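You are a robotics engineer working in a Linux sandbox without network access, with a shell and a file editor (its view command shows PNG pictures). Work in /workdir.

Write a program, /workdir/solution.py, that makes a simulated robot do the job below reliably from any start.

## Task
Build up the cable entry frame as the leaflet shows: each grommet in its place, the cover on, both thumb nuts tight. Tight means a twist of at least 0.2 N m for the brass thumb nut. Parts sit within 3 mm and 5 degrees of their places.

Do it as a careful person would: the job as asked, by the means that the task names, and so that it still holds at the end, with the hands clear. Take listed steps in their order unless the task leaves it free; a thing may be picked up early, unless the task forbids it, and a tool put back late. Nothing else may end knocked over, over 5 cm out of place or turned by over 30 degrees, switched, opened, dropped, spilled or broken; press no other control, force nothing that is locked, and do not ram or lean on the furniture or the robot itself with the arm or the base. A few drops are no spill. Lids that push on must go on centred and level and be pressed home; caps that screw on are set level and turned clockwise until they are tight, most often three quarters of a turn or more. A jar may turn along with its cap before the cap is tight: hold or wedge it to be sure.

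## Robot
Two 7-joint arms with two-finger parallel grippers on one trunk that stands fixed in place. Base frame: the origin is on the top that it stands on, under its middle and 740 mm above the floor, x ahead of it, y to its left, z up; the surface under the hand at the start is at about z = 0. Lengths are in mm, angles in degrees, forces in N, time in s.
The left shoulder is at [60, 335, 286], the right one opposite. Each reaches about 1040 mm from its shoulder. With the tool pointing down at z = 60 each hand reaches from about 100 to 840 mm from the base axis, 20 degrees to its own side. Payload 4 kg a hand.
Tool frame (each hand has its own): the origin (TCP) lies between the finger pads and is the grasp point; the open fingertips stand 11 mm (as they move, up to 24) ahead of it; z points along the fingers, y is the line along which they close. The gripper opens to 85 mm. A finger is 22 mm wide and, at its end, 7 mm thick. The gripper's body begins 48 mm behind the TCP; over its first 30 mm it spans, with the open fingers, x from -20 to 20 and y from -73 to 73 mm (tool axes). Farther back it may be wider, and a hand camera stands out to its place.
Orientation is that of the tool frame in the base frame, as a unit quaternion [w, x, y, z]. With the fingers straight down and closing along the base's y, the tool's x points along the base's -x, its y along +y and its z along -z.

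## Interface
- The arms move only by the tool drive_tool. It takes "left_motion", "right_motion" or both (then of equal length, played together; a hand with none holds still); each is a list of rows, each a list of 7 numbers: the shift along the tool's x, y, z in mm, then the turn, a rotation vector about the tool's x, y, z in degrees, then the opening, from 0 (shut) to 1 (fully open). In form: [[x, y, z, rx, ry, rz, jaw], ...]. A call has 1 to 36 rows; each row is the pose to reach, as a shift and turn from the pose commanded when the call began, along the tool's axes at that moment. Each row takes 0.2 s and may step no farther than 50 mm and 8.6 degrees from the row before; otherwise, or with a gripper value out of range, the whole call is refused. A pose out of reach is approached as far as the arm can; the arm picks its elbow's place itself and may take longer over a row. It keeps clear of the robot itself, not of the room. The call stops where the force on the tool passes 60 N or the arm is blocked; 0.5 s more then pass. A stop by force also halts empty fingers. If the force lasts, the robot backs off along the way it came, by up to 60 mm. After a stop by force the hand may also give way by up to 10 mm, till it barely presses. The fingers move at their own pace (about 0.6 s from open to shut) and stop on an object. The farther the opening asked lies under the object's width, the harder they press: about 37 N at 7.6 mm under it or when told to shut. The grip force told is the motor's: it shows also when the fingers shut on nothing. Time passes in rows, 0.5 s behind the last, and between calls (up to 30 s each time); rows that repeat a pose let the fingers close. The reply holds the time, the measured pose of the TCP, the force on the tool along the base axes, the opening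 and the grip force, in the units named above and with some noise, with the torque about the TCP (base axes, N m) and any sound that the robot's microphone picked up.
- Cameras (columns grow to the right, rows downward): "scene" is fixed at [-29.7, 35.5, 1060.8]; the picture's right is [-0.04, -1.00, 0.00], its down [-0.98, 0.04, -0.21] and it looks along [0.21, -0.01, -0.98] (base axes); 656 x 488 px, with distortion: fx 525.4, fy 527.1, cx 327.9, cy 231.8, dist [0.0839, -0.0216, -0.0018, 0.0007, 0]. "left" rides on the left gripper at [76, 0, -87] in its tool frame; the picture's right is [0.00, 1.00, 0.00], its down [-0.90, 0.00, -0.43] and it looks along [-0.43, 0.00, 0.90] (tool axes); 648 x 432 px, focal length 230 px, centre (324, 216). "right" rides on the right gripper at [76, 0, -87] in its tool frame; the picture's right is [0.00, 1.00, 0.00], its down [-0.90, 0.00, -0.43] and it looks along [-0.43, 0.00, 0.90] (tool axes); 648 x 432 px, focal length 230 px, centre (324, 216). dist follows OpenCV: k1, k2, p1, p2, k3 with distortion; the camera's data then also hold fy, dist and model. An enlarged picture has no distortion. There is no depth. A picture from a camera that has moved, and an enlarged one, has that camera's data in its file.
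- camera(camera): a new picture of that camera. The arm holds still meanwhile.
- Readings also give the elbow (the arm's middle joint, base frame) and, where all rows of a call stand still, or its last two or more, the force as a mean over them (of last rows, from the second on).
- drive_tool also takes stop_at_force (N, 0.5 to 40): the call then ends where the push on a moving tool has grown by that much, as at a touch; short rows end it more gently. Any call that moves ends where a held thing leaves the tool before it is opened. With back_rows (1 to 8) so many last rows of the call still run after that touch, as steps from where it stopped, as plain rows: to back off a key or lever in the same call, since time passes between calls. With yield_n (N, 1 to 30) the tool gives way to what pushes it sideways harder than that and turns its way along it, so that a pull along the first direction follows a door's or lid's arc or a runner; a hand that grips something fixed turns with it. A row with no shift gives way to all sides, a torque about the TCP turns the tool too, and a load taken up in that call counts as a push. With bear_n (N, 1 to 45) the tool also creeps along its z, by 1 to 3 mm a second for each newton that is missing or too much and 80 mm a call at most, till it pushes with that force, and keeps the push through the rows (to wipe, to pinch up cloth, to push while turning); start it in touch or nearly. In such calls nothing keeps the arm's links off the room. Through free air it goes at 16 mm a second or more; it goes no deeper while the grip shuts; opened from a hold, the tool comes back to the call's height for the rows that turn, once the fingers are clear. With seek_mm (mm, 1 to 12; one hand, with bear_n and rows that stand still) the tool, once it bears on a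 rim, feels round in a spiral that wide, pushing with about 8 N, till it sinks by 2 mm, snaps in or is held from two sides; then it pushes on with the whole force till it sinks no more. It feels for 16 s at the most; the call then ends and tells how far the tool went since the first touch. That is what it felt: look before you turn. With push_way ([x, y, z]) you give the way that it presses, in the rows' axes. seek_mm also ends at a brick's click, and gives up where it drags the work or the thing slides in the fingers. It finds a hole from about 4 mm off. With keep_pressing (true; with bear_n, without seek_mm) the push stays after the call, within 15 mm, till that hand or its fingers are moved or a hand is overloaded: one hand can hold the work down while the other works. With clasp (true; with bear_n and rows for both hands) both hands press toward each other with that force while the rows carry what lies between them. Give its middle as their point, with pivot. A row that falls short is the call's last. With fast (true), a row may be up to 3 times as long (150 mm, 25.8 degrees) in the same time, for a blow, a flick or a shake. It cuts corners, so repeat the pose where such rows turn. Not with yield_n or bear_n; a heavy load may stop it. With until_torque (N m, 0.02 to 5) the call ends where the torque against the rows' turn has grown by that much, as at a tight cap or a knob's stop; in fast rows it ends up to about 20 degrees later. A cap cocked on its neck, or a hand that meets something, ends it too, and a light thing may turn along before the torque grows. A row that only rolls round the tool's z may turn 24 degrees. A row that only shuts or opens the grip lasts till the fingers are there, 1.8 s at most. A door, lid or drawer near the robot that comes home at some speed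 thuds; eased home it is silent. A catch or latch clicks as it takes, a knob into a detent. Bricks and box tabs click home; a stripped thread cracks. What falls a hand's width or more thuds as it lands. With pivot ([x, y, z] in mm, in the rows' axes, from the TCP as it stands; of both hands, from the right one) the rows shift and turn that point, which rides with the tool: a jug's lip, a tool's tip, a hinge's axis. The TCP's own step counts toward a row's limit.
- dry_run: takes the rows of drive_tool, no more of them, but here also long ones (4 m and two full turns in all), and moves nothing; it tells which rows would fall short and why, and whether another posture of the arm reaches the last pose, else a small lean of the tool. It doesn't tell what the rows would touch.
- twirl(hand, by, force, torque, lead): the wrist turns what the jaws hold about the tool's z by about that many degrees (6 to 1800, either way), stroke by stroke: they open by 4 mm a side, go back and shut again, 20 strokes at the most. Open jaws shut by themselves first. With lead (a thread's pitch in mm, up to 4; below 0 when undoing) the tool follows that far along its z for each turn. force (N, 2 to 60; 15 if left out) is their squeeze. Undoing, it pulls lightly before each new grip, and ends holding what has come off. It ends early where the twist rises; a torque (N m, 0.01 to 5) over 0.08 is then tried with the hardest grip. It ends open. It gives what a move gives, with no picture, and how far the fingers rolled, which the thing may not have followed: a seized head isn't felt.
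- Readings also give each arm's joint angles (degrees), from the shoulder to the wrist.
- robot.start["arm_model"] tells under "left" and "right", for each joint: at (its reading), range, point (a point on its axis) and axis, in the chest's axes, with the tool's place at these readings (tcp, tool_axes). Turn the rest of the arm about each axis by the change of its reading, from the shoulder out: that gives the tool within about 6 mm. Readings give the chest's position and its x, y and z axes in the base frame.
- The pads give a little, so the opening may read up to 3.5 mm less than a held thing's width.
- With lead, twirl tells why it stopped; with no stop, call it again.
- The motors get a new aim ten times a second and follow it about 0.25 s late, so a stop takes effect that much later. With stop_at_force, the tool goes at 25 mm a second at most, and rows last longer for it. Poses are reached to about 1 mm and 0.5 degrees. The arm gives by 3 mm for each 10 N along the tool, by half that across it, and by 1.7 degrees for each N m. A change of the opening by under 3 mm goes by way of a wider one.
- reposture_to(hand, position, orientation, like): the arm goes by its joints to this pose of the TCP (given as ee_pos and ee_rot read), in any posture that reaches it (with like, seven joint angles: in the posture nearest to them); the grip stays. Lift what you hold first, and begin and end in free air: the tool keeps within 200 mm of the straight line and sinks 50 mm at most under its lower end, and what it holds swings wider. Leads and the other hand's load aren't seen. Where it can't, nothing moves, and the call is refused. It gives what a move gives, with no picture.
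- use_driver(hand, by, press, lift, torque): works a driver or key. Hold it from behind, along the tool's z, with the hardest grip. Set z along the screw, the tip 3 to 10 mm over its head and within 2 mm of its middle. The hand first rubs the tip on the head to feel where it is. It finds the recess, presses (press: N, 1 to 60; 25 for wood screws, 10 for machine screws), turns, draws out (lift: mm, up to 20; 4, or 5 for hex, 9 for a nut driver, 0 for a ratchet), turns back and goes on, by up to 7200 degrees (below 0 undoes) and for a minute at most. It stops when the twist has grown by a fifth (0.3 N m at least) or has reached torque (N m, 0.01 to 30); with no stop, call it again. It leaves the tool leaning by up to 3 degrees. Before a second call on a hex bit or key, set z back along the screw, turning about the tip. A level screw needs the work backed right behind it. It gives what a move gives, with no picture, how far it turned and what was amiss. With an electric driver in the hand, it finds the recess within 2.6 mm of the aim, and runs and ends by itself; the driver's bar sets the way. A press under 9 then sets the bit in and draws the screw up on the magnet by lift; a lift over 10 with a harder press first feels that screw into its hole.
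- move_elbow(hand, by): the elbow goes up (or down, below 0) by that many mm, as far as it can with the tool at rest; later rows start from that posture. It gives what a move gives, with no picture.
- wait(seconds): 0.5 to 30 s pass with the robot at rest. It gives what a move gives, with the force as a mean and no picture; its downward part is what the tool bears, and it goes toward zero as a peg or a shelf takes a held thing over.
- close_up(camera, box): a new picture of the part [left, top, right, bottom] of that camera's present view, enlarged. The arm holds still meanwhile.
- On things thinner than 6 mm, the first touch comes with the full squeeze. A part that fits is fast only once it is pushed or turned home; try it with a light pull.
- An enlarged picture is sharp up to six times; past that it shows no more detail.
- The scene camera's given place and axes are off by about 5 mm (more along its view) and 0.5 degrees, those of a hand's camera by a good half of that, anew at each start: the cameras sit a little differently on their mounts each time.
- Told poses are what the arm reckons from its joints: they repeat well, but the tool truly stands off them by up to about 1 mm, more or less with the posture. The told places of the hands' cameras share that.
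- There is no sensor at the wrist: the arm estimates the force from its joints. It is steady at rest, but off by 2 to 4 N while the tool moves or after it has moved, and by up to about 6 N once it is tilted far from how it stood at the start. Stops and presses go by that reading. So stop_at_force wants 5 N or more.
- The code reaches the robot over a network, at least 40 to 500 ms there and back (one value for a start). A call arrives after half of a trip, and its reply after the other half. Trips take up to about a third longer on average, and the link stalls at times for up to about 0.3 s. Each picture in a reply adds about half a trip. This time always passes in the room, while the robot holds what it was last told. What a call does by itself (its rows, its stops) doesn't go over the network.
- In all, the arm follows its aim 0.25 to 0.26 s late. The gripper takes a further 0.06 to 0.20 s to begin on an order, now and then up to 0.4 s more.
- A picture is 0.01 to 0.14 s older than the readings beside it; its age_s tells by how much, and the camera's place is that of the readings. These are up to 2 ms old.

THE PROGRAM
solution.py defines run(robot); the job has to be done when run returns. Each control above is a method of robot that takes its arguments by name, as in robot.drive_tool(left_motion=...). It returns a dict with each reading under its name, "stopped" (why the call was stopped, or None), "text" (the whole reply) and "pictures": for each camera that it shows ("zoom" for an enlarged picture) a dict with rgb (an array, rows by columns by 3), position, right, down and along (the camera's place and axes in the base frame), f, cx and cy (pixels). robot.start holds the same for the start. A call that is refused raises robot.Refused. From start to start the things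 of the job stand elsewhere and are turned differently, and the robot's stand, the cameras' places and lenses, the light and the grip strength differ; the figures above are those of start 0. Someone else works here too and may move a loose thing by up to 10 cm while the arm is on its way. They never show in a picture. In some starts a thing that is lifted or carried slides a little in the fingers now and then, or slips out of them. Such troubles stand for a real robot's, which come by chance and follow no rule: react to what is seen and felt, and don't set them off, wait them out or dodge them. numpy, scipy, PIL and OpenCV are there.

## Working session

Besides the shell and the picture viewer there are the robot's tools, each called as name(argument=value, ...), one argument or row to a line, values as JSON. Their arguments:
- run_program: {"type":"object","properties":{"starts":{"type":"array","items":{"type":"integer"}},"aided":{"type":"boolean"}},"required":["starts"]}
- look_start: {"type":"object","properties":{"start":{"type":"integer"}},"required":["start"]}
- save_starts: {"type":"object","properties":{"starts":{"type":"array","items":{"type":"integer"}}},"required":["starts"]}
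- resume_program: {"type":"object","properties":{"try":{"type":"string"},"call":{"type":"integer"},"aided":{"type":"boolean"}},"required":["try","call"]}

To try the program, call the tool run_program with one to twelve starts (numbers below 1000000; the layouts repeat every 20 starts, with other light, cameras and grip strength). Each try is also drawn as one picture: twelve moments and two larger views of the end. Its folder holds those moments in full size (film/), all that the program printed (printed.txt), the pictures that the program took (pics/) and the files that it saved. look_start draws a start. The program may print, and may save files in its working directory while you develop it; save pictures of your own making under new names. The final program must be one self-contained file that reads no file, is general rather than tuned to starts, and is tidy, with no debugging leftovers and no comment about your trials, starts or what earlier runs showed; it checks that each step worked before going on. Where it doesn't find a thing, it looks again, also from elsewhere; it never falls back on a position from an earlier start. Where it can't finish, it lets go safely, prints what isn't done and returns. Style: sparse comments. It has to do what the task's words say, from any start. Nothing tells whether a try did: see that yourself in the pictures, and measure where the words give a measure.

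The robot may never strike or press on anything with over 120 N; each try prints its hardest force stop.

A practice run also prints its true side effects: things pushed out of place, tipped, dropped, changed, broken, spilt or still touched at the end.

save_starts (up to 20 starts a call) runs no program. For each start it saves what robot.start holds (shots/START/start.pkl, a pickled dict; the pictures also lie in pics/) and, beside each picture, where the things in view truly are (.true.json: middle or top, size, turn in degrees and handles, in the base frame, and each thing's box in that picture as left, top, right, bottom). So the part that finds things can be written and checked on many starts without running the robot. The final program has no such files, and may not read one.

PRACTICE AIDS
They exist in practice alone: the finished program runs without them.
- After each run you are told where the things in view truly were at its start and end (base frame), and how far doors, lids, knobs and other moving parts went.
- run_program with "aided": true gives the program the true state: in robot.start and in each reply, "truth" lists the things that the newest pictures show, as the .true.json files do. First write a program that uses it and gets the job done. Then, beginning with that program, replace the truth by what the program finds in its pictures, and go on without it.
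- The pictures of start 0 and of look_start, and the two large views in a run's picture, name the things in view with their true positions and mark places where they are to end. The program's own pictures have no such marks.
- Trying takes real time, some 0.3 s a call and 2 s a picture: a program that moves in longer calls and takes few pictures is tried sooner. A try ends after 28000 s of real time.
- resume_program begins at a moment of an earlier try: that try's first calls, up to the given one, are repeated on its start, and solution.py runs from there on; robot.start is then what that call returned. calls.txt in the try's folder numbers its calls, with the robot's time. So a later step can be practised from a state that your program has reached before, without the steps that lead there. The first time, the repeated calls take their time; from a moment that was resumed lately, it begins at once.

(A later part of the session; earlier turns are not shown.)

run_program(
  starts=[87,88,89,90,91,92,93,94,103,109,114,118],
)

```text
start 87: the program ran to its end; ended at 1120 s after 483 calls; force stops 0; side effects: none; picture: runs/026_start87/film.png
truly, at the start (base frame, mm): grey grommet middle [322.0, -50.0, 12.0], turned 87.0 degrees; blue grommet middle [368.0, 85.0, 12.0], turned 9.0 degrees; black grommet middle [187.0, 379.0, 12.0], turned -59.0 degrees; grey grommet middle [363.0, 21.0, 12.0], turned 64.0 degrees; red grommet middle [368.0, -298.0, 12.0], turned -88.0 degrees; green grommet middle [370.0, -76.0, 12.0], turned 179.0 degrees; red grommet middle [221.0, 190.0, 16.0], turned -115.0 degrees; grey grommet middle [65.0, 139.0, 12.0], turned -7.0 degrees; blue grommet middle [159.0, -47.0, 12.0], turned -27.0 degrees; black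 grommet middle [171.0, 42.0, 12.0], turned 123.0 degrees; frame cover middle [397.0, 250.0, 7.0], turned 103.0 degrees; brass thumb nut middle [304.0, 32.0, 9.0], turned -166.0 degrees; brass thumb nut middle [138.0, -206.0, 8.0], turned 9.0 degrees; leaflet middle [530.0, -100.0, 133.0], turned -96.0 degrees; white parts tray middle [260.0, -245.0, 6.0], turned -90.0 degrees; white parts tray middle [263.0, 216.0, 6.0], turned -100.0 degrees
truly, at the end (base frame, mm): grey grommet middle [260.0, -10.0, 67.0], turned -90.0 degrees; blue grommet middle [260.0, -36.0, 67.0], turned 90.0 degrees; black grommet middle [260.0, -62.0, 67.0], turned -90.0 degrees; grey grommet middle [260.0, 42.0, 44.0], turned 90.0 degrees; red grommet middle [260.0, -62.0, 44.0], turned -90.0 degrees; green grommet middle [260.0, 42.0, 67.0], turned -90.0 degrees; red grommet middle [260.0, 16.0, 67.0], turned -90.0 degrees; grey grommet middle [260.0, -36.0, 44.0], turned -90.0 degrees; blue grommet middle [260.0, 16.0, 44.0], turned -90.0 degrees; black grommet middle [260.0, -10.0, 44.0], turned 90.0 degrees; frame cover middle [260.0, -11.0, 85.0], turned 90.0 degrees; brass thumb nut middle [260.0, -85.0, 99.0], turned -135.0 degrees; brass thumb nut middle [260.0, 65.0, 99.0], turned 90.0 degrees; notebook middle [555.0, 410.0, 7.0], turned 6.0 degrees; white parts tray middle [260.0, -245.0, 6.0], turned -90.0 degrees; white parts tray middle [263.0, 216.0, 6.0], turned -100.0 degrees
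The leaflet shows, from the mark on: bottom row grey blue black grey red - top row green red grey blue black
Looking again: the black grommet is not where it was seen
Done: all grommets are in place, the cover is on and both nuts are tight.
t 1120 cpu 120 looks 67 mem 314

start 88: the program ran to its end; ended at 861 s after 465 calls; force stops 0; side effects: none; picture: runs/026_start88/film.png
truly, at the start (base frame, mm): grey grommet middle [361.0, -39.0, 12.0], turned 150.0 degrees; blue grommet middle [197.0, 97.0, 12.0], turned 29.0 degrees; black grommet middle [435.0, 126.0, 12.0], turned -166.0 degrees; grey grommet middle [140.0, 95.0, 12.0], turned -136.0 degrees; red grommet middle [418.0, -19.0, 12.0], turned 59.0 degrees; green grommet middle [398.0, 431.0, 12.0], turned -83.0 degrees; red grommet middle [449.0, 339.0, 12.0], turned 63.0 degrees; grey grommet middle [295.0, 267.0, 16.0], turned -78.0 degrees; blue grommet middle [394.0, 46.0, 12.0], turned -140.0 degrees; black grommet middle [387.0, -153.0, 12.0], turned -82.0 degrees; frame cover middle [508.0, 251.0, 7.0], turned -167.0 degrees; brass thumb nut middle [184.0, -314.0, 8.0], turned 139.0 degrees; brass thumb nut middle [244.0, -131.0, 12.0], turned -87.0 degrees; leaflet middle [593.0, -59.0, 133.0], turned -82.0 degrees; white parts tray middle [327.0, 270.0, 6.0], turned -91.0 degrees; white parts tray middle [248.0, -177.0, 6.0], turned -100.0 degrees
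truly, at the end (base frame, mm): grey grommet middle [310.0, 40.0, 67.0], turned 90.0 degrees; blue grommet middle [310.0, 14.0, 67.0], turned 90.0 degrees; black grommet middle [310.0, -12.0, 67.0], turned -90.0 degrees; grey grommet middle [310.0, 92.0, 44.0], turned -90.0 degrees; red grommet middle [310.0, -12.0, 44.0], turned 90.0 degrees; green grommet middle [310.0, 92.0, 67.0], turned -90.0 degrees; red grommet middle [310.0, 66.0, 67.0], turned -90.0 degrees; grey grommet middle [310.0, 14.0, 44.0], turned -90.0 degrees; blue grommet middle [310.0, 66.0, 44.0], turned -90.0 degrees; black grommet middle [310.0, 40.0, 44.0], turned -90.0 degrees; frame cover middle [309.0, 40.0, 85.0], turned 90.0 degrees; brass thumb nut middle [310.0, -35.0, 99.0], turned 166.0 degrees; brass thumb nut middle [310.0, 115.0, 99.0], turned 55.0 degrees; white parts tray middle [327.0, 270.0, 6.0], turned -91.0 degrees; notebook middle [605.0, 460.0, 7.0], turned 6.0 degrees
The leaflet shows, from the mark on: bottom row grey blue black grey red - top row green red grey blue black
Looking again: nothing is seen of: grey grommet
Done: all grommets are in place, the cover is on and both nuts are tight.
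t 861 cpu 83 looks 62 mem 322

start 89: the program ran to its end; ended at 982 s after 462 calls; force stops 0; side effects: none; picture: runs/026_start89/film.png
truly, at the start (base frame, mm): grey grommet middle [361.0, 83.0, 12.0], turned 24.0 degrees; blue grommet middle [360.0, 200.0, 12.0], turned 48.0 degrees; black grommet middle [176.0, -51.0, 12.0], turned 11.0 degrees; grey grommet middle [81.0, 154.0, 12.0], turned -86.0 degrees; red grommet middle [392.0, -253.0, 12.0], turned 8.0 degrees; green grommet middle [142.0, 73.0, 12.0], turned 57.0 degrees; red grommet middle [160.0, 358.0, 12.0], turned -163.0 degrees; blue grommet middle [109.0, -209.0, 12.0], turned -122.0 degrees; black grommet middle [345.0, -6.0, 12.0], turned -175.0 degrees; frame cover middle [424.0, 353.0, 7.0], turned -91.0 degrees; brass thumb nut middle [313.0, -133.0, 12.0], turned 90.0 degrees; brass thumb nut middle [141.0, -110.0, 8.0], turned 116.0 degrees; leaflet middle [531.0, 11.0, 133.0], turned -85.0 degrees; notebook middle [555.0, 460.0, 7.0], turned 6.0 degrees; white parts tray middle [260.0, -195.0, 6.0], turned -90.0 degrees; white parts tray middle [260.0, 275.0, 6.0], turned -90.0 degrees
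truly, at the end (base frame, mm): grey grommet middle [260.0, 92.0, 44.0], turned 90.0 degrees; blue grommet middle [260.0, 66.0, 44.0], turned 90.0 degrees; black grommet middle [260.0, -12.0, 67.0], turned 90.0 degrees; grey grommet middle [260.0, 14.0, 44.0], turned -90.0 degrees; red grommet middle [260.0, -12.0, 44.0], turned 90.0 degrees; green grommet middle [260.0, 92.0, 67.0], turned 90.0 degrees; red grommet middle [260.0, 66.0, 67.0], turned -90.0 degrees; grey grommet middle [260.0, 40.0, 67.0], turned 90.0 degrees; blue grommet middle [260.0, 14.0, 67.0], turned 90.0 degrees; black grommet middle [260.0, 40.0, 44.0], turned 90.0 degrees; frame cover middle [260.0, 40.0, 85.0], turned -90.0 degrees; brass thumb nut middle [260.0, -35.0, 99.0], turned 157.0 degrees; brass thumb nut middle [260.0, 115.0, 99.0], turned -121.0 degrees; white parts tray middle [260.0, 275.0, 6.0], turned -90.0 degrees; notebook middle [555.0, 460.0, 7.0], turned 6.0 degrees
The leaflet shows, from the mark on: bottom row grey blue black grey red - top row green red grey blue black
Done: all grommets are in place, the cover is on and both nuts are tight.
t 982 cpu 74 looks 61 mem 306

start 90: the program ran to its end; ended at 798 s after 418 calls; force stops 0; side effects: none; picture: runs/026_start90/film.png
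truly, at the start (base frame, mm): grey grommet middle [112.0, -168.0, 12.0], turned -161.0 degrees; blue grommet middle [196.0, 89.0, 12.0], turned 16.0 degrees; black grommet middle [436.0, 306.0, 12.0], turned -86.0 degrees; grey grommet middle [106.0, 235.0, 12.0], turned -155.0 degrees; red grommet middle [187.0, -267.0, 12.0], turned -133.0 degrees; green grommet middle [335.0, 111.0, 12.0], turned -176.0 degrees; red grommet middle [130.0, 133.0, 12.0], turned -48.0 degrees; grey grommet middle [401.0, 427.0, 12.0], turned -14.0 degrees; blue grommet middle [390.0, -197.0, 12.0], turned -80.0 degrees; black grommet middle [317.0, -59.0, 16.0], turned 141.0 degrees; frame cover middle [375.0, 303.0, 7.0], turned -89.0 degrees; brass thumb nut middle [335.0, 35.0, 8.0], turned 153.0 degrees; brass thumb nut middle [136.0, -67.0, 8.0], turned -152.0 degrees; leaflet middle [539.0, -5.0, 133.0], turned -96.0 degrees; white parts tray middle [276.0, -125.0, 6.0], turned -88.0 degrees; white parts tray middle [260.0, 325.0, 6.0], turned -90.0 degrees
truly, at the end (base frame, mm): grey grommet middle [260.0, 64.0, 44.0], turned -90.0 degrees; blue grommet middle [260.0, 116.0, 44.0], turned 90.0 degrees; black grommet middle [260.0, 90.0, 44.0], turned -90.0 degrees; grey grommet middle [260.0, 90.0, 67.0], turned 90.0 degrees; red grommet middle [260.0, 116.0, 67.0], turned 90.0 degrees; green grommet middle [260.0, 142.0, 67.0], turned 90.0 degrees; red grommet middle [260.0, 38.0, 44.0], turned -90.0 degrees; grey grommet middle [260.0, 142.0, 44.0], turned -90.0 degrees; blue grommet middle [260.0, 64.0, 67.0], turned -90.0 degrees; black grommet middle [260.0, 38.0, 67.0], turned 90.0 degrees; frame cover middle [260.0, 91.0, 85.0], turned -90.0 degrees; brass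 thumb nut middle [260.0, 165.0, 99.0], turned -54.0 degrees; brass thumb nut middle [260.0, 15.0, 99.0], turned -42.0 degrees; white parts tray middle [260.0, 325.0, 6.0], turned -90.0 degrees; notebook middle [555.0, 510.0, 7.0], turned 6.0 degrees; clear cover middle [290.0, -840.0, 23.0], turned -90.0 degrees
The leaflet shows, from the mark on: bottom row grey blue black grey red - top row green red grey blue black
Done: all grommets are in place, the cover is on and both nuts are tight.
t 798 cpu 59 looks 56 mem 306

start 91: the program ran to its end; ended at 1103 s after 491 calls; force stops 0; side effects: none; picture: runs/026_start91/film.png
truly, at the start (base frame, mm): grey grommet middle [221.0, -95.0, 12.0], turned -69.0 degrees; blue grommet middle [200.0, 386.0, 12.0], turned -131.0 degrees; black grommet middle [116.0, 245.0, 12.0], turned 48.0 degrees; grey grommet middle [381.0, 136.0, 12.0], turned 32.0 degrees; red grommet middle [353.0, -72.0, 16.0], turned 27.0 degrees; green grommet middle [444.0, 279.0, 12.0], turned -34.0 degrees; red grommet middle [220.0, 187.0, 12.0], turned 52.0 degrees; grey grommet middle [381.0, 199.0, 12.0], turned -142.0 degrees; blue grommet middle [177.0, 265.0, 12.0], turned 56.0 degrees; black grommet middle [405.0, 66.0, 12.0], turned 95.0 degrees; frame cover middle [288.0, 579.0, 7.0], turned -158.0 degrees; brass thumb nut middle [426.0, 157.0, 8.0], turned -91.0 degrees; brass thumb nut middle [187.0, 135.0, 8.0], turned 47.0 degrees; leaflet middle [586.0, 61.0, 133.0], turned -94.0 degrees; white parts tray middle [350.0, -71.0, 6.0], turned -77.0 degrees; white parts tray middle [310.0, 425.0, 6.0], turned -90.0 degrees
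truly, at the end (base frame, mm): grey grommet middle [310.0, 190.0, 67.0], turned -90.0 degrees; blue grommet middle [310.0, 164.0, 67.0], turned -90.0 degrees; black grommet middle [310.0, 138.0, 67.0], turned -90.0 degrees; grey grommet middle [311.0, 242.0, 44.0], turned 90.0 degrees; red grommet middle [310.0, 216.0, 67.0], turned 90.0 degrees; green grommet middle [310.0, 242.0, 67.0], turned -90.0 degrees; red grommet middle [310.0, 138.0, 44.0], turned 90.0 degrees; grey grommet middle [310.0, 164.0, 44.0], turned -90.0 degrees; blue grommet middle [310.0, 216.0, 44.0], turned 90.0 degrees; black grommet middle [310.0, 190.0, 44.0], turned 90.0 degrees; frame cover middle [310.0, 191.0, 85.0], turned 90.0 degrees; brass thumb nut middle [310.0, 265.0, 99.0], turned 60.0 degrees; brass thumb nut middle [310.0, 115.0, 99.0], turned 86.0 degrees; white parts tray middle [310.0, 425.0, 6.0], turned -90.0 degrees; clear cover middle [340.0, -740.0, 23.0], turned -90.0 degrees
The leaflet shows, from the mark on: bottom row grey blue black grey red - top row green red grey blue black
Done: all grommets are in place, the cover is on and both nuts are tight.
t 1103 cpu 62 looks 60 mem 306

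start 92: the program ran to its end; ended at 976 s after 456 calls; force stops 0; side effects: none; picture: runs/026_start92/film.png
truly, at the start (base frame, mm): grey grommet middle [351.0, 32.0, 12.0], turned 162.0 degrees; blue grommet middle [143.0, -140.0, 12.0], turned -53.0 degrees; black grommet middle [381.0, 361.0, 12.0], turned 59.0 degrees; grey grommet middle [49.0, 246.0, 12.0], turned -156.0 degrees; red grommet middle [465.0, -273.0, 12.0], turned 148.0 degrees; green grommet middle [380.0, 141.0, 12.0], turned -59.0 degrees; red grommet middle [423.0, 85.0, 12.0], turned -133.0 degrees; grey grommet middle [172.0, -65.0, 12.0], turned -95.0 degrees; blue grommet middle [363.0, 97.0, 12.0], turned -89.0 degrees; black grommet middle [374.0, -328.0, 12.0], turned 163.0 degrees; frame cover middle [315.0, 436.0, 7.0], turned -8.0 degrees; brass thumb nut middle [168.0, 8.0, 8.0], turned -153.0 degrees; brass thumb nut middle [306.0, 81.0, 9.0], turned -43.0 degrees; leaflet middle [561.0, -23.0, 133.0], turned -92.0 degrees; notebook middle [555.0, 460.0, 7.0], turned 6.0 degrees; white parts tray middle [260.0, 275.0, 6.0], turned -90.0 degrees
truly, at the end (base frame, mm): grey grommet middle [260.0, 92.0, 44.0], turned 90.0 degrees; blue grommet middle [260.0, 14.0, 67.0], turned -90.0 degrees; black grommet middle [260.0, -12.0, 67.0], turned 90.0 degrees; grey grommet middle [260.0, 40.0, 67.0], turned 90.0 degrees; red grommet middle [260.0, 66.0, 67.0], turned -90.0 degrees; green grommet middle [260.0, 92.0, 67.0], turned -90.0 degrees; red grommet middle [260.0, -12.0, 44.0], turned -90.0 degrees; grey grommet middle [260.0, 14.0, 44.0], turned -90.0 degrees; blue grommet middle [260.0, 66.0, 44.0], turned -90.0 degrees; black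 grommet middle [260.0, 40.0, 44.0], turned -90.0 degrees; frame cover middle [260.0, 40.0, 85.0], turned -90.0 degrees; brass thumb nut middle [260.0, 115.0, 99.0], turned -26.0 degrees; brass thumb nut middle [260.0, -35.0, 99.0], turned -15.0 degrees; white parts tray middle [260.0, 275.0, 6.0], turned -90.0 degrees; notebook middle [555.0, 460.0, 7.0], turned 6.0 degrees
The leaflet shows, from the mark on: bottom row grey blue black grey red - top row green red grey blue black
Looking again: the grey grommet is not where it was seen
Done: all grommets are in place, the cover is on and both nuts are tight.
t 976 cpu 114 looks 67 mem 311

start 93: the program ran to its end; ended at 934 s after 439 calls; force stops 0; side effects: none; picture: runs/026_start93/film.png
truly, at the start (base frame, mm): grey grommet middle [370.0, -117.0, 16.0], turned -1.0 degrees; blue grommet middle [202.0, 103.0, 12.0], turned 63.0 degrees; black grommet middle [385.0, 261.0, 12.0], turned -110.0 degrees; grey grommet middle [249.0, 300.0, 16.0], turned -161.0 degrees; red grommet middle [200.0, 36.0, 12.0], turned -132.0 degrees; green grommet middle [140.0, 99.0, 12.0], turned -150.0 degrees; red grommet middle [466.0, 303.0, 12.0], turned -122.0 degrees; grey grommet middle [398.0, 147.0, 12.0], turned 66.0 degrees; blue grommet middle [253.0, 153.0, 12.0], turned -40.0 degrees; black grommet middle [161.0, -163.0, 12.0], turned 104.0 degrees; frame cover middle [427.0, 451.0, 7.0], turned 117.0 degrees; brass thumb nut middle [369.0, 71.0, 8.0], turned -99.0 degrees; brass thumb nut middle [440.0, -5.0, 8.0], turned 147.0 degrees; notebook middle [605.0, 510.0, 7.0], turned 6.0 degrees; leaflet middle [585.0, 8.0, 133.0], turned -89.0 degrees; white parts tray middle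 [324.0, -159.0, 6.0], turned -85.0 degrees
truly, at the end (base frame, mm): grey grommet middle [310.0, 64.0, 44.0], turned -90.0 degrees; blue grommet middle [310.0, 116.0, 44.0], turned 90.0 degrees; black grommet middle [310.0, 90.0, 44.0], turned -90.0 degrees; grey grommet middle [310.0, 90.0, 67.0], turned -90.0 degrees; red grommet middle [310.0, 38.0, 44.0], turned -90.0 degrees; green grommet middle [310.0, 142.0, 67.0], turned -90.0 degrees; red grommet middle [310.0, 116.0, 67.0], turned 90.0 degrees; grey grommet middle [310.0, 142.0, 44.0], turned 90.0 degrees; blue grommet middle [310.0, 64.0, 67.0], turned -90.0 degrees; black grommet middle [310.0, 38.0, 67.0], turned 90.0 degrees; frame cover middle [310.0, 89.0, 85.0], turned 90.0 degrees; brass thumb nut middle [310.0, 165.0, 99.0], turned -38.0 degrees; brass thumb nut middle [310.0, 15.0, 99.0], turned 132.0 degrees; white parts tray middle [215.0, 349.0, 6.0], turned -92.0 degrees; notebook middle [605.0, 510.0, 7.0], turned 6.0 degrees; clear cover middle [340.0, -840.0, 23.0], turned -90.0 degrees
The leaflet shows, from the mark on: bottom row grey blue black grey red - top row green red grey blue black
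Looking again: the left hand stopped: stopped in row 18 (left hand): the held thing left the tool; the commanded pose is now the measured one
Done: all grommets are in place, the cover is on and both nuts are tight.
t 934 cpu 98 looks 64 mem 337

start 94: the program ran to its end; ended at 1399 s after 655 calls; force stops 0; side effects: none; picture: runs/026_start94/film.png
truly, at the start (base frame, mm): grey grommet middle [317.0, -367.0, 16.0], turned 66.0 degrees; blue grommet middle [371.0, 234.0, 12.0], turned -84.0 degrees; black grommet middle [154.0, -138.0, 12.0], turned -41.0 degrees; grey grommet middle [152.0, -78.0, 12.0], turned 169.0 degrees; red grommet middle [111.0, -250.0, 12.0], turned 115.0 degrees; green grommet middle [277.0, 300.0, 12.0], turned 121.0 degrees; red grommet middle [354.0, -189.0, 12.0], turned -7.0 degrees; grey grommet middle [150.0, 128.0, 12.0], turned 59.0 degrees; blue grommet middle [205.0, -98.0, 12.0], turned -118.0 degrees; black grommet middle [297.0, -424.0, 16.0], turned 103.0 degrees; frame cover middle [378.0, 83.0, 7.0], turned 82.0 degrees; brass thumb nut middle [189.0, -303.0, 10.0], turned 152.0 degrees; brass thumb nut middle [401.0, -446.0, 8.0], turned -162.0 degrees; leaflet middle [555.0, -179.0, 133.0], turned -88.0 degrees; white parts tray middle [264.0, -355.0, 6.0], turned -97.0 degrees
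truly, at the end (base frame, mm): grey grommet middle [260.0, -136.0, 44.0], turned 90.0 degrees; blue grommet middle [260.0, -84.0, 44.0], turned -90.0 degrees; black grommet middle [260.0, -162.0, 67.0], turned -90.0 degrees; grey grommet middle [260.0, -58.0, 44.0], turned -89.0 degrees; red grommet middle [260.0, -84.0, 67.0], turned -90.0 degrees; green grommet middle [260.0, -58.0, 67.0], turned 91.0 degrees; red grommet middle [260.0, -162.0, 44.0], turned -90.0 degrees; grey grommet middle [260.0, -110.0, 67.0], turned 90.0 degrees; blue grommet middle [260.0, -136.0, 67.0], turned -90.0 degrees; black grommet middle [260.0, -110.0, 44.0], turned 91.0 degrees; frame cover middle [260.0, -111.0, 85.0], turned 90.0 degrees; brass thumb nut middle [260.0, -185.0, 99.0], turned 151.0 degrees; brass thumb nut middle [260.0, -35.0, 99.0], turned -59.0 degrees; white parts tray middle [264.0, -355.0, 6.0], turned -97.0 degrees
The leaflet shows, from the mark on: bottom row grey blue black grey red - top row green red grey blue black
Looking again: the black grommet is not where it was seen
Looking again: the right hand stopped: stopped in row 1 (right hand): the held thing left the tool; the commanded pose is now the measured one
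Looking again: the red grommet is not where it was seen
Looking again: nothing is seen of: red grommet
Looking again: nothing is seen of: red grommet
Looking again: nothing is seen of: red grommet
Done: all grommets are in place, the cover is on and both nuts are tight.
t 1398 cpu 482 looks 127 mem 328

start 103: the program ran to its end; ended at 975 s after 482 calls; force stops 0; side effects: none; picture: runs/026_start103/film.png
truly, at the start (base frame, mm): grey grommet middle [208.0, -126.0, 12.0], turned 4.0 degrees; blue grommet middle [173.0, -49.0, 12.0], turned -125.0 degrees; black grommet middle [437.0, -19.0, 12.0], turned 69.0 degrees; grey grommet middle [230.0, 335.0, 16.0], turned -150.0 degrees; red grommet middle [421.0, 103.0, 12.0], turned 15.0 degrees; green grommet middle [248.0, 270.0, 16.0], turned -128.0 degrees; red grommet middle [340.0, 137.0, 12.0], turned -161.0 degrees; grey grommet middle [184.0, 115.0, 12.0], turned 111.0 degrees; blue grommet middle [238.0, -40.0, 12.0], turned -3.0 degrees; black grommet middle [418.0, 36.0, 12.0], turned 95.0 degrees; frame cover middle [431.0, 341.0, 7.0], turned -97.0 degrees; brass thumb nut middle [425.0, -209.0, 8.0], turned -150.0 degrees; brass thumb nut middle [357.0, -415.0, 8.0], turned -81.0 degrees; leaflet middle [572.0, -69.0, 133.0], turned -92.0 degrees; white parts tray middle [310.0, -245.0, 6.0], turned -90.0 degrees; white parts tray middle [280.0, 273.0, 6.0], turned -89.0 degrees
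truly, at the end (base frame, mm): grey grommet middle [310.0, -36.0, 44.0], turned -90.0 degrees; blue grommet middle [310.0, -36.0, 67.0], turned -90.0 degrees; black grommet middle [310.0, -62.0, 67.0], turned 90.0 degrees; grey grommet middle [310.0, -10.0, 67.0], turned -90.0 degrees; red grommet middle [310.0, 16.0, 67.0], turned -90.0 degrees; green grommet middle [310.0, 42.0, 67.0], turned -90.0 degrees; red grommet middle [310.0, -62.0, 44.0], turned 90.0 degrees; grey grommet middle [310.0, 42.0, 44.0], turned 90.0 degrees; blue grommet middle [310.0, 16.0, 44.0], turned -90.0 degrees; black grommet middle [310.0, -10.0, 44.0], turned 90.0 degrees; frame cover middle [310.0, -11.0, 85.0], turned 90.0 degrees; brass thumb nut middle [310.0, 65.0, 99.0], turned -109.0 degrees; brass thumb nut middle [310.0, -85.0, 99.0], turned 158.0 degrees; white parts tray middle [280.0, 273.0, 6.0], turned -89.0 degrees; white parts tray middle [310.0, -245.0, 6.0], turned -90.0 degrees
The leaflet shows, from the mark on: bottom row grey blue black grey red - top row green red grey blue black
Looking again: the blue grommet is not where it was seen
Done: all grommets are in place, the cover is on and both nuts are tight.
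t 975 cpu 81 looks 64 mem 316

start 109: the program ran to its end; ended at 989 s after 517 calls; force stops 0; side effects: none; picture: runs/026_start109/film.png
truly, at the start (base frame, mm): grey grommet middle [361.0, 83.0, 12.0], turned 24.0 degrees; blue grommet middle [360.0, 200.0, 12.0], turned 48.0 degrees; black grommet middle [176.0, -51.0, 12.0], turned 11.0 degrees; grey grommet middle [81.0, 154.0, 12.0], turned -86.0 degrees; red grommet middle [392.0, -253.0, 12.0], turned 8.0 degrees; green grommet middle [142.0, 73.0, 12.0], turned 57.0 degrees; red grommet middle [160.0, 358.0, 12.0], turned -163.0 degrees; blue grommet middle [109.0, -209.0, 12.0], turned -122.0 degrees; black grommet middle [345.0, -6.0, 12.0], turned -175.0 degrees; frame cover middle [424.0, 353.0, 7.0], turned -91.0 degrees; brass thumb nut middle [313.0, -133.0, 12.0], turned 90.0 degrees; brass thumb nut middle [141.0, -110.0, 8.0], turned 116.0 degrees; leaflet middle [531.0, 11.0, 133.0], turned -85.0 degrees; notebook middle [555.0, 460.0, 7.0], turned 6.0 degrees; white parts tray middle [260.0, 275.0, 6.0], turned -90.0 degrees; white parts tray middle [260.0, -195.0, 6.0], turned -90.0 degrees
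truly, at the end (base frame, mm): grey grommet middle [260.0, 92.0, 44.0], turned 90.0 degrees; blue grommet middle [260.0, 66.0, 44.0], turned 90.0 degrees; black grommet middle [260.0, -12.0, 67.0], turned 90.0 degrees; grey grommet middle [260.0, 14.0, 44.0], turned -90.0 degrees; red grommet middle [260.0, -12.0, 44.0], turned 90.0 degrees; green grommet middle [260.0, 92.0, 67.0], turned 90.0 degrees; red grommet middle [260.0, 66.0, 67.0], turned 90.0 degrees; grey grommet middle [260.0, 40.0, 67.0], turned -90.0 degrees; blue grommet middle [260.0, 14.0, 67.0], turned 90.0 degrees; black grommet middle [260.0, 40.0, 44.0], turned 90.0 degrees; frame cover middle [261.0, 39.0, 85.0], turned -90.0 degrees; brass thumb nut middle [260.0, -35.0, 99.0], turned -131.0 degrees; brass thumb nut middle [260.0, 115.0, 99.0], turned -108.0 degrees; white parts tray middle [260.0, 275.0, 6.0], turned -90.0 degrees; notebook middle [555.0, 460.0, 7.0], turned 6.0 degrees
The leaflet shows, from the mark on: bottom row grey blue black grey red - top row green red grey blue black
Looking again: the green grommet is not where it was seen
Looking again: the left hand stopped: stopped in row 13 (left hand): the held thing left the tool; the commanded pose is now the measured one
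Done: all grommets are in place, the cover is on and both nuts are tight.
t 988 cpu 138 looks 82 mem 334

start 114: the program ran to its end; ended at 969 s after 490 calls; force stops 0; side effects: none; picture: runs/026_start114/film.png
truly, at the start (base frame, mm): grey grommet middle [317.0, -367.0, 16.0], turned 66.0 degrees; blue grommet middle [371.0, 234.0, 12.0], turned -84.0 degrees; black grommet middle [154.0, -138.0, 12.0], turned -41.0 degrees; grey grommet middle [152.0, -78.0, 12.0], turned 169.0 degrees; red grommet middle [111.0, -250.0, 12.0], turned 115.0 degrees; green grommet middle [277.0, 300.0, 12.0], turned 121.0 degrees; red grommet middle [354.0, -189.0, 12.0], turned -7.0 degrees; grey grommet middle [150.0, 128.0, 12.0], turned 59.0 degrees; blue grommet middle [205.0, -98.0, 12.0], turned -118.0 degrees; black grommet middle [297.0, -424.0, 16.0], turned 103.0 degrees; frame cover middle [378.0, 83.0, 7.0], turned 82.0 degrees; brass thumb nut middle [189.0, -303.0, 10.0], turned 152.0 degrees; brass thumb nut middle [401.0, -446.0, 8.0], turned -162.0 degrees; leaflet middle [555.0, -179.0, 133.0], turned -88.0 degrees; white parts tray middle [264.0, -355.0, 6.0], turned -97.0 degrees
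truly, at the end (base frame, mm): grey grommet middle [260.0, -136.0, 44.0], turned 90.0 degrees; blue grommet middle [260.0, -84.0, 44.0], turned -90.0 degrees; black grommet middle [260.0, -110.0, 44.0], turned -90.0 degrees; grey grommet middle [260.0, -58.0, 44.0], turned 90.0 degrees; red grommet middle [260.0, -84.0, 67.0], turned -90.0 degrees; green grommet middle [260.0, -58.0, 67.0], turned 90.0 degrees; red grommet middle [260.0, -162.0, 44.0], turned -90.0 degrees; grey grommet middle [260.0, -110.0, 67.0], turned 90.0 degrees; blue grommet middle [260.0, -136.0, 67.0], turned -90.0 degrees; black grommet middle [260.0, -162.0, 67.0], turned 90.0 degrees; frame cover middle [260.0, -111.0, 85.0], turned 90.0 degrees; brass thumb nut middle [260.0, -185.0, 99.0], turned -154.0 degrees; brass thumb nut middle [260.0, -35.0, 99.0], turned -91.0 degrees; white parts tray middle [264.0, -355.0, 6.0], turned -97.0 degrees
The leaflet shows, from the mark on: bottom row grey blue black grey red - top row green red grey blue black
Looking again: the green grommet is not where it was seen
Done: all grommets are in place, the cover is on and both nuts are tight.
t 969 cpu 154 looks 69 mem 335

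start 118: the program ran to its end; ended at 1055 s after 480 calls; force stops 0; side effects: none; picture: runs/026_start118/film.png
truly, at the start (base frame, mm): grey grommet middle [218.0, -129.0, 12.0], turned 6.0 degrees; blue grommet middle [387.0, -76.0, 12.0], turned -46.0 degrees; black grommet middle [383.0, -140.0, 12.0], turned 62.0 degrees; grey grommet middle [88.0, 82.0, 12.0], turned -171.0 degrees; red grommet middle [304.0, -420.0, 12.0], turned 46.0 degrees; green grommet middle [212.0, 263.0, 12.0], turned -20.0 degrees; red grommet middle [577.0, 107.0, 12.0], turned 67.0 degrees; grey grommet middle [303.0, 246.0, 16.0], turned -4.0 degrees; blue grommet middle [158.0, -185.0, 12.0], turned 105.0 degrees; black grommet middle [261.0, -332.0, 12.0], turned 90.0 degrees; frame cover middle [493.0, 181.0, 7.0], turned -17.0 degrees; brass thumb nut middle [226.0, -41.0, 8.0], turned 143.0 degrees; brass thumb nut middle [341.0, -291.0, 12.0], turned -45.0 degrees; leaflet middle [549.0, -165.0, 133.0], turned -87.0 degrees; white parts tray middle [338.0, -280.0, 6.0], turned -82.0 degrees; white parts tray middle [297.0, 194.0, 6.0], turned -91.0 degrees
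truly, at the end (base frame, mm): grey grommet middle [310.0, -8.0, 44.0], turned 90.0 degrees; blue grommet middle [310.0, -34.0, 44.0], turned -90.0 degrees; black grommet middle [310.0, -60.0, 44.0], turned 90.0 degrees; grey grommet middle [310.0, -60.0, 67.0], turned -90.0 degrees; red grommet middle [310.0, -34.0, 67.0], turned 90.0 degrees; green grommet middle [310.0, -8.0, 67.0], turned -90.0 degrees; red grommet middle [310.0, -112.0, 44.0], turned -90.0 degrees; grey grommet middle [310.0, -86.0, 44.0], turned 90.0 degrees; blue grommet middle [310.0, -86.0, 67.0], turned 90.0 degrees; black grommet middle [310.0, -112.0, 67.0], turned 90.0 degrees; frame cover middle [310.0, -60.0, 85.0], turned -90.0 degrees; brass thumb nut middle [310.0, 15.0, 99.0], turned -139.0 degrees; brass thumb nut middle [310.0, -135.0, 99.0], turned 43.0 degrees; white parts tray middle [338.0, -280.0, 6.0], turned -82.0 degrees
The leaflet shows, from the mark on: bottom row grey blue black grey red - top row green red grey blue black
Done: all grommets are in place, the cover is on and both nuts are tight.
t 1055 cpu 75 looks 59 mem 306
```

```bash
cd /workdir && ls && cat build.sh && ls -d runs/* 2>/dev/null | tail -5; cat tmp/L
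```

```text
bak
build.sh
dev
pics
runs
shots
solution.py
src
start0
tmp
#!/bin/sh
cd /workdir; cat src/*.py "$@" > solution.py; python -m pyflakes solution.py 2>/dev/null; python -c "import ast;ast.parse(open('solution.py').read())"
runs/026_start90
runs/026_start91
runs/026_start92
runs/026_start93
runs/026_start94
#!/bin/sh
# usage: L run t0 t1 [a|s]
awk -v a=$2 -v b=$3 -v all=$4 '/^ +</{if(on&&all=="s")print;next} {on=($1>=a&&$1<=b)} on&&/UNREACHED/{n++; if(n<3){i=index($0,"would fall"); print $1,"UNREACHED",$4,substr($0,i+17,110)}; next} on{n=0} on&&!/frame fit|measure_frame/&&(all=="a"||!(/= follow/&&!/FAILED/)&&!/in_hand|= plan| look [0-9]/)' /workdir/runs/$1/log.txt | sed 's/  */ /g' | cut -c1-${W:-200}
```

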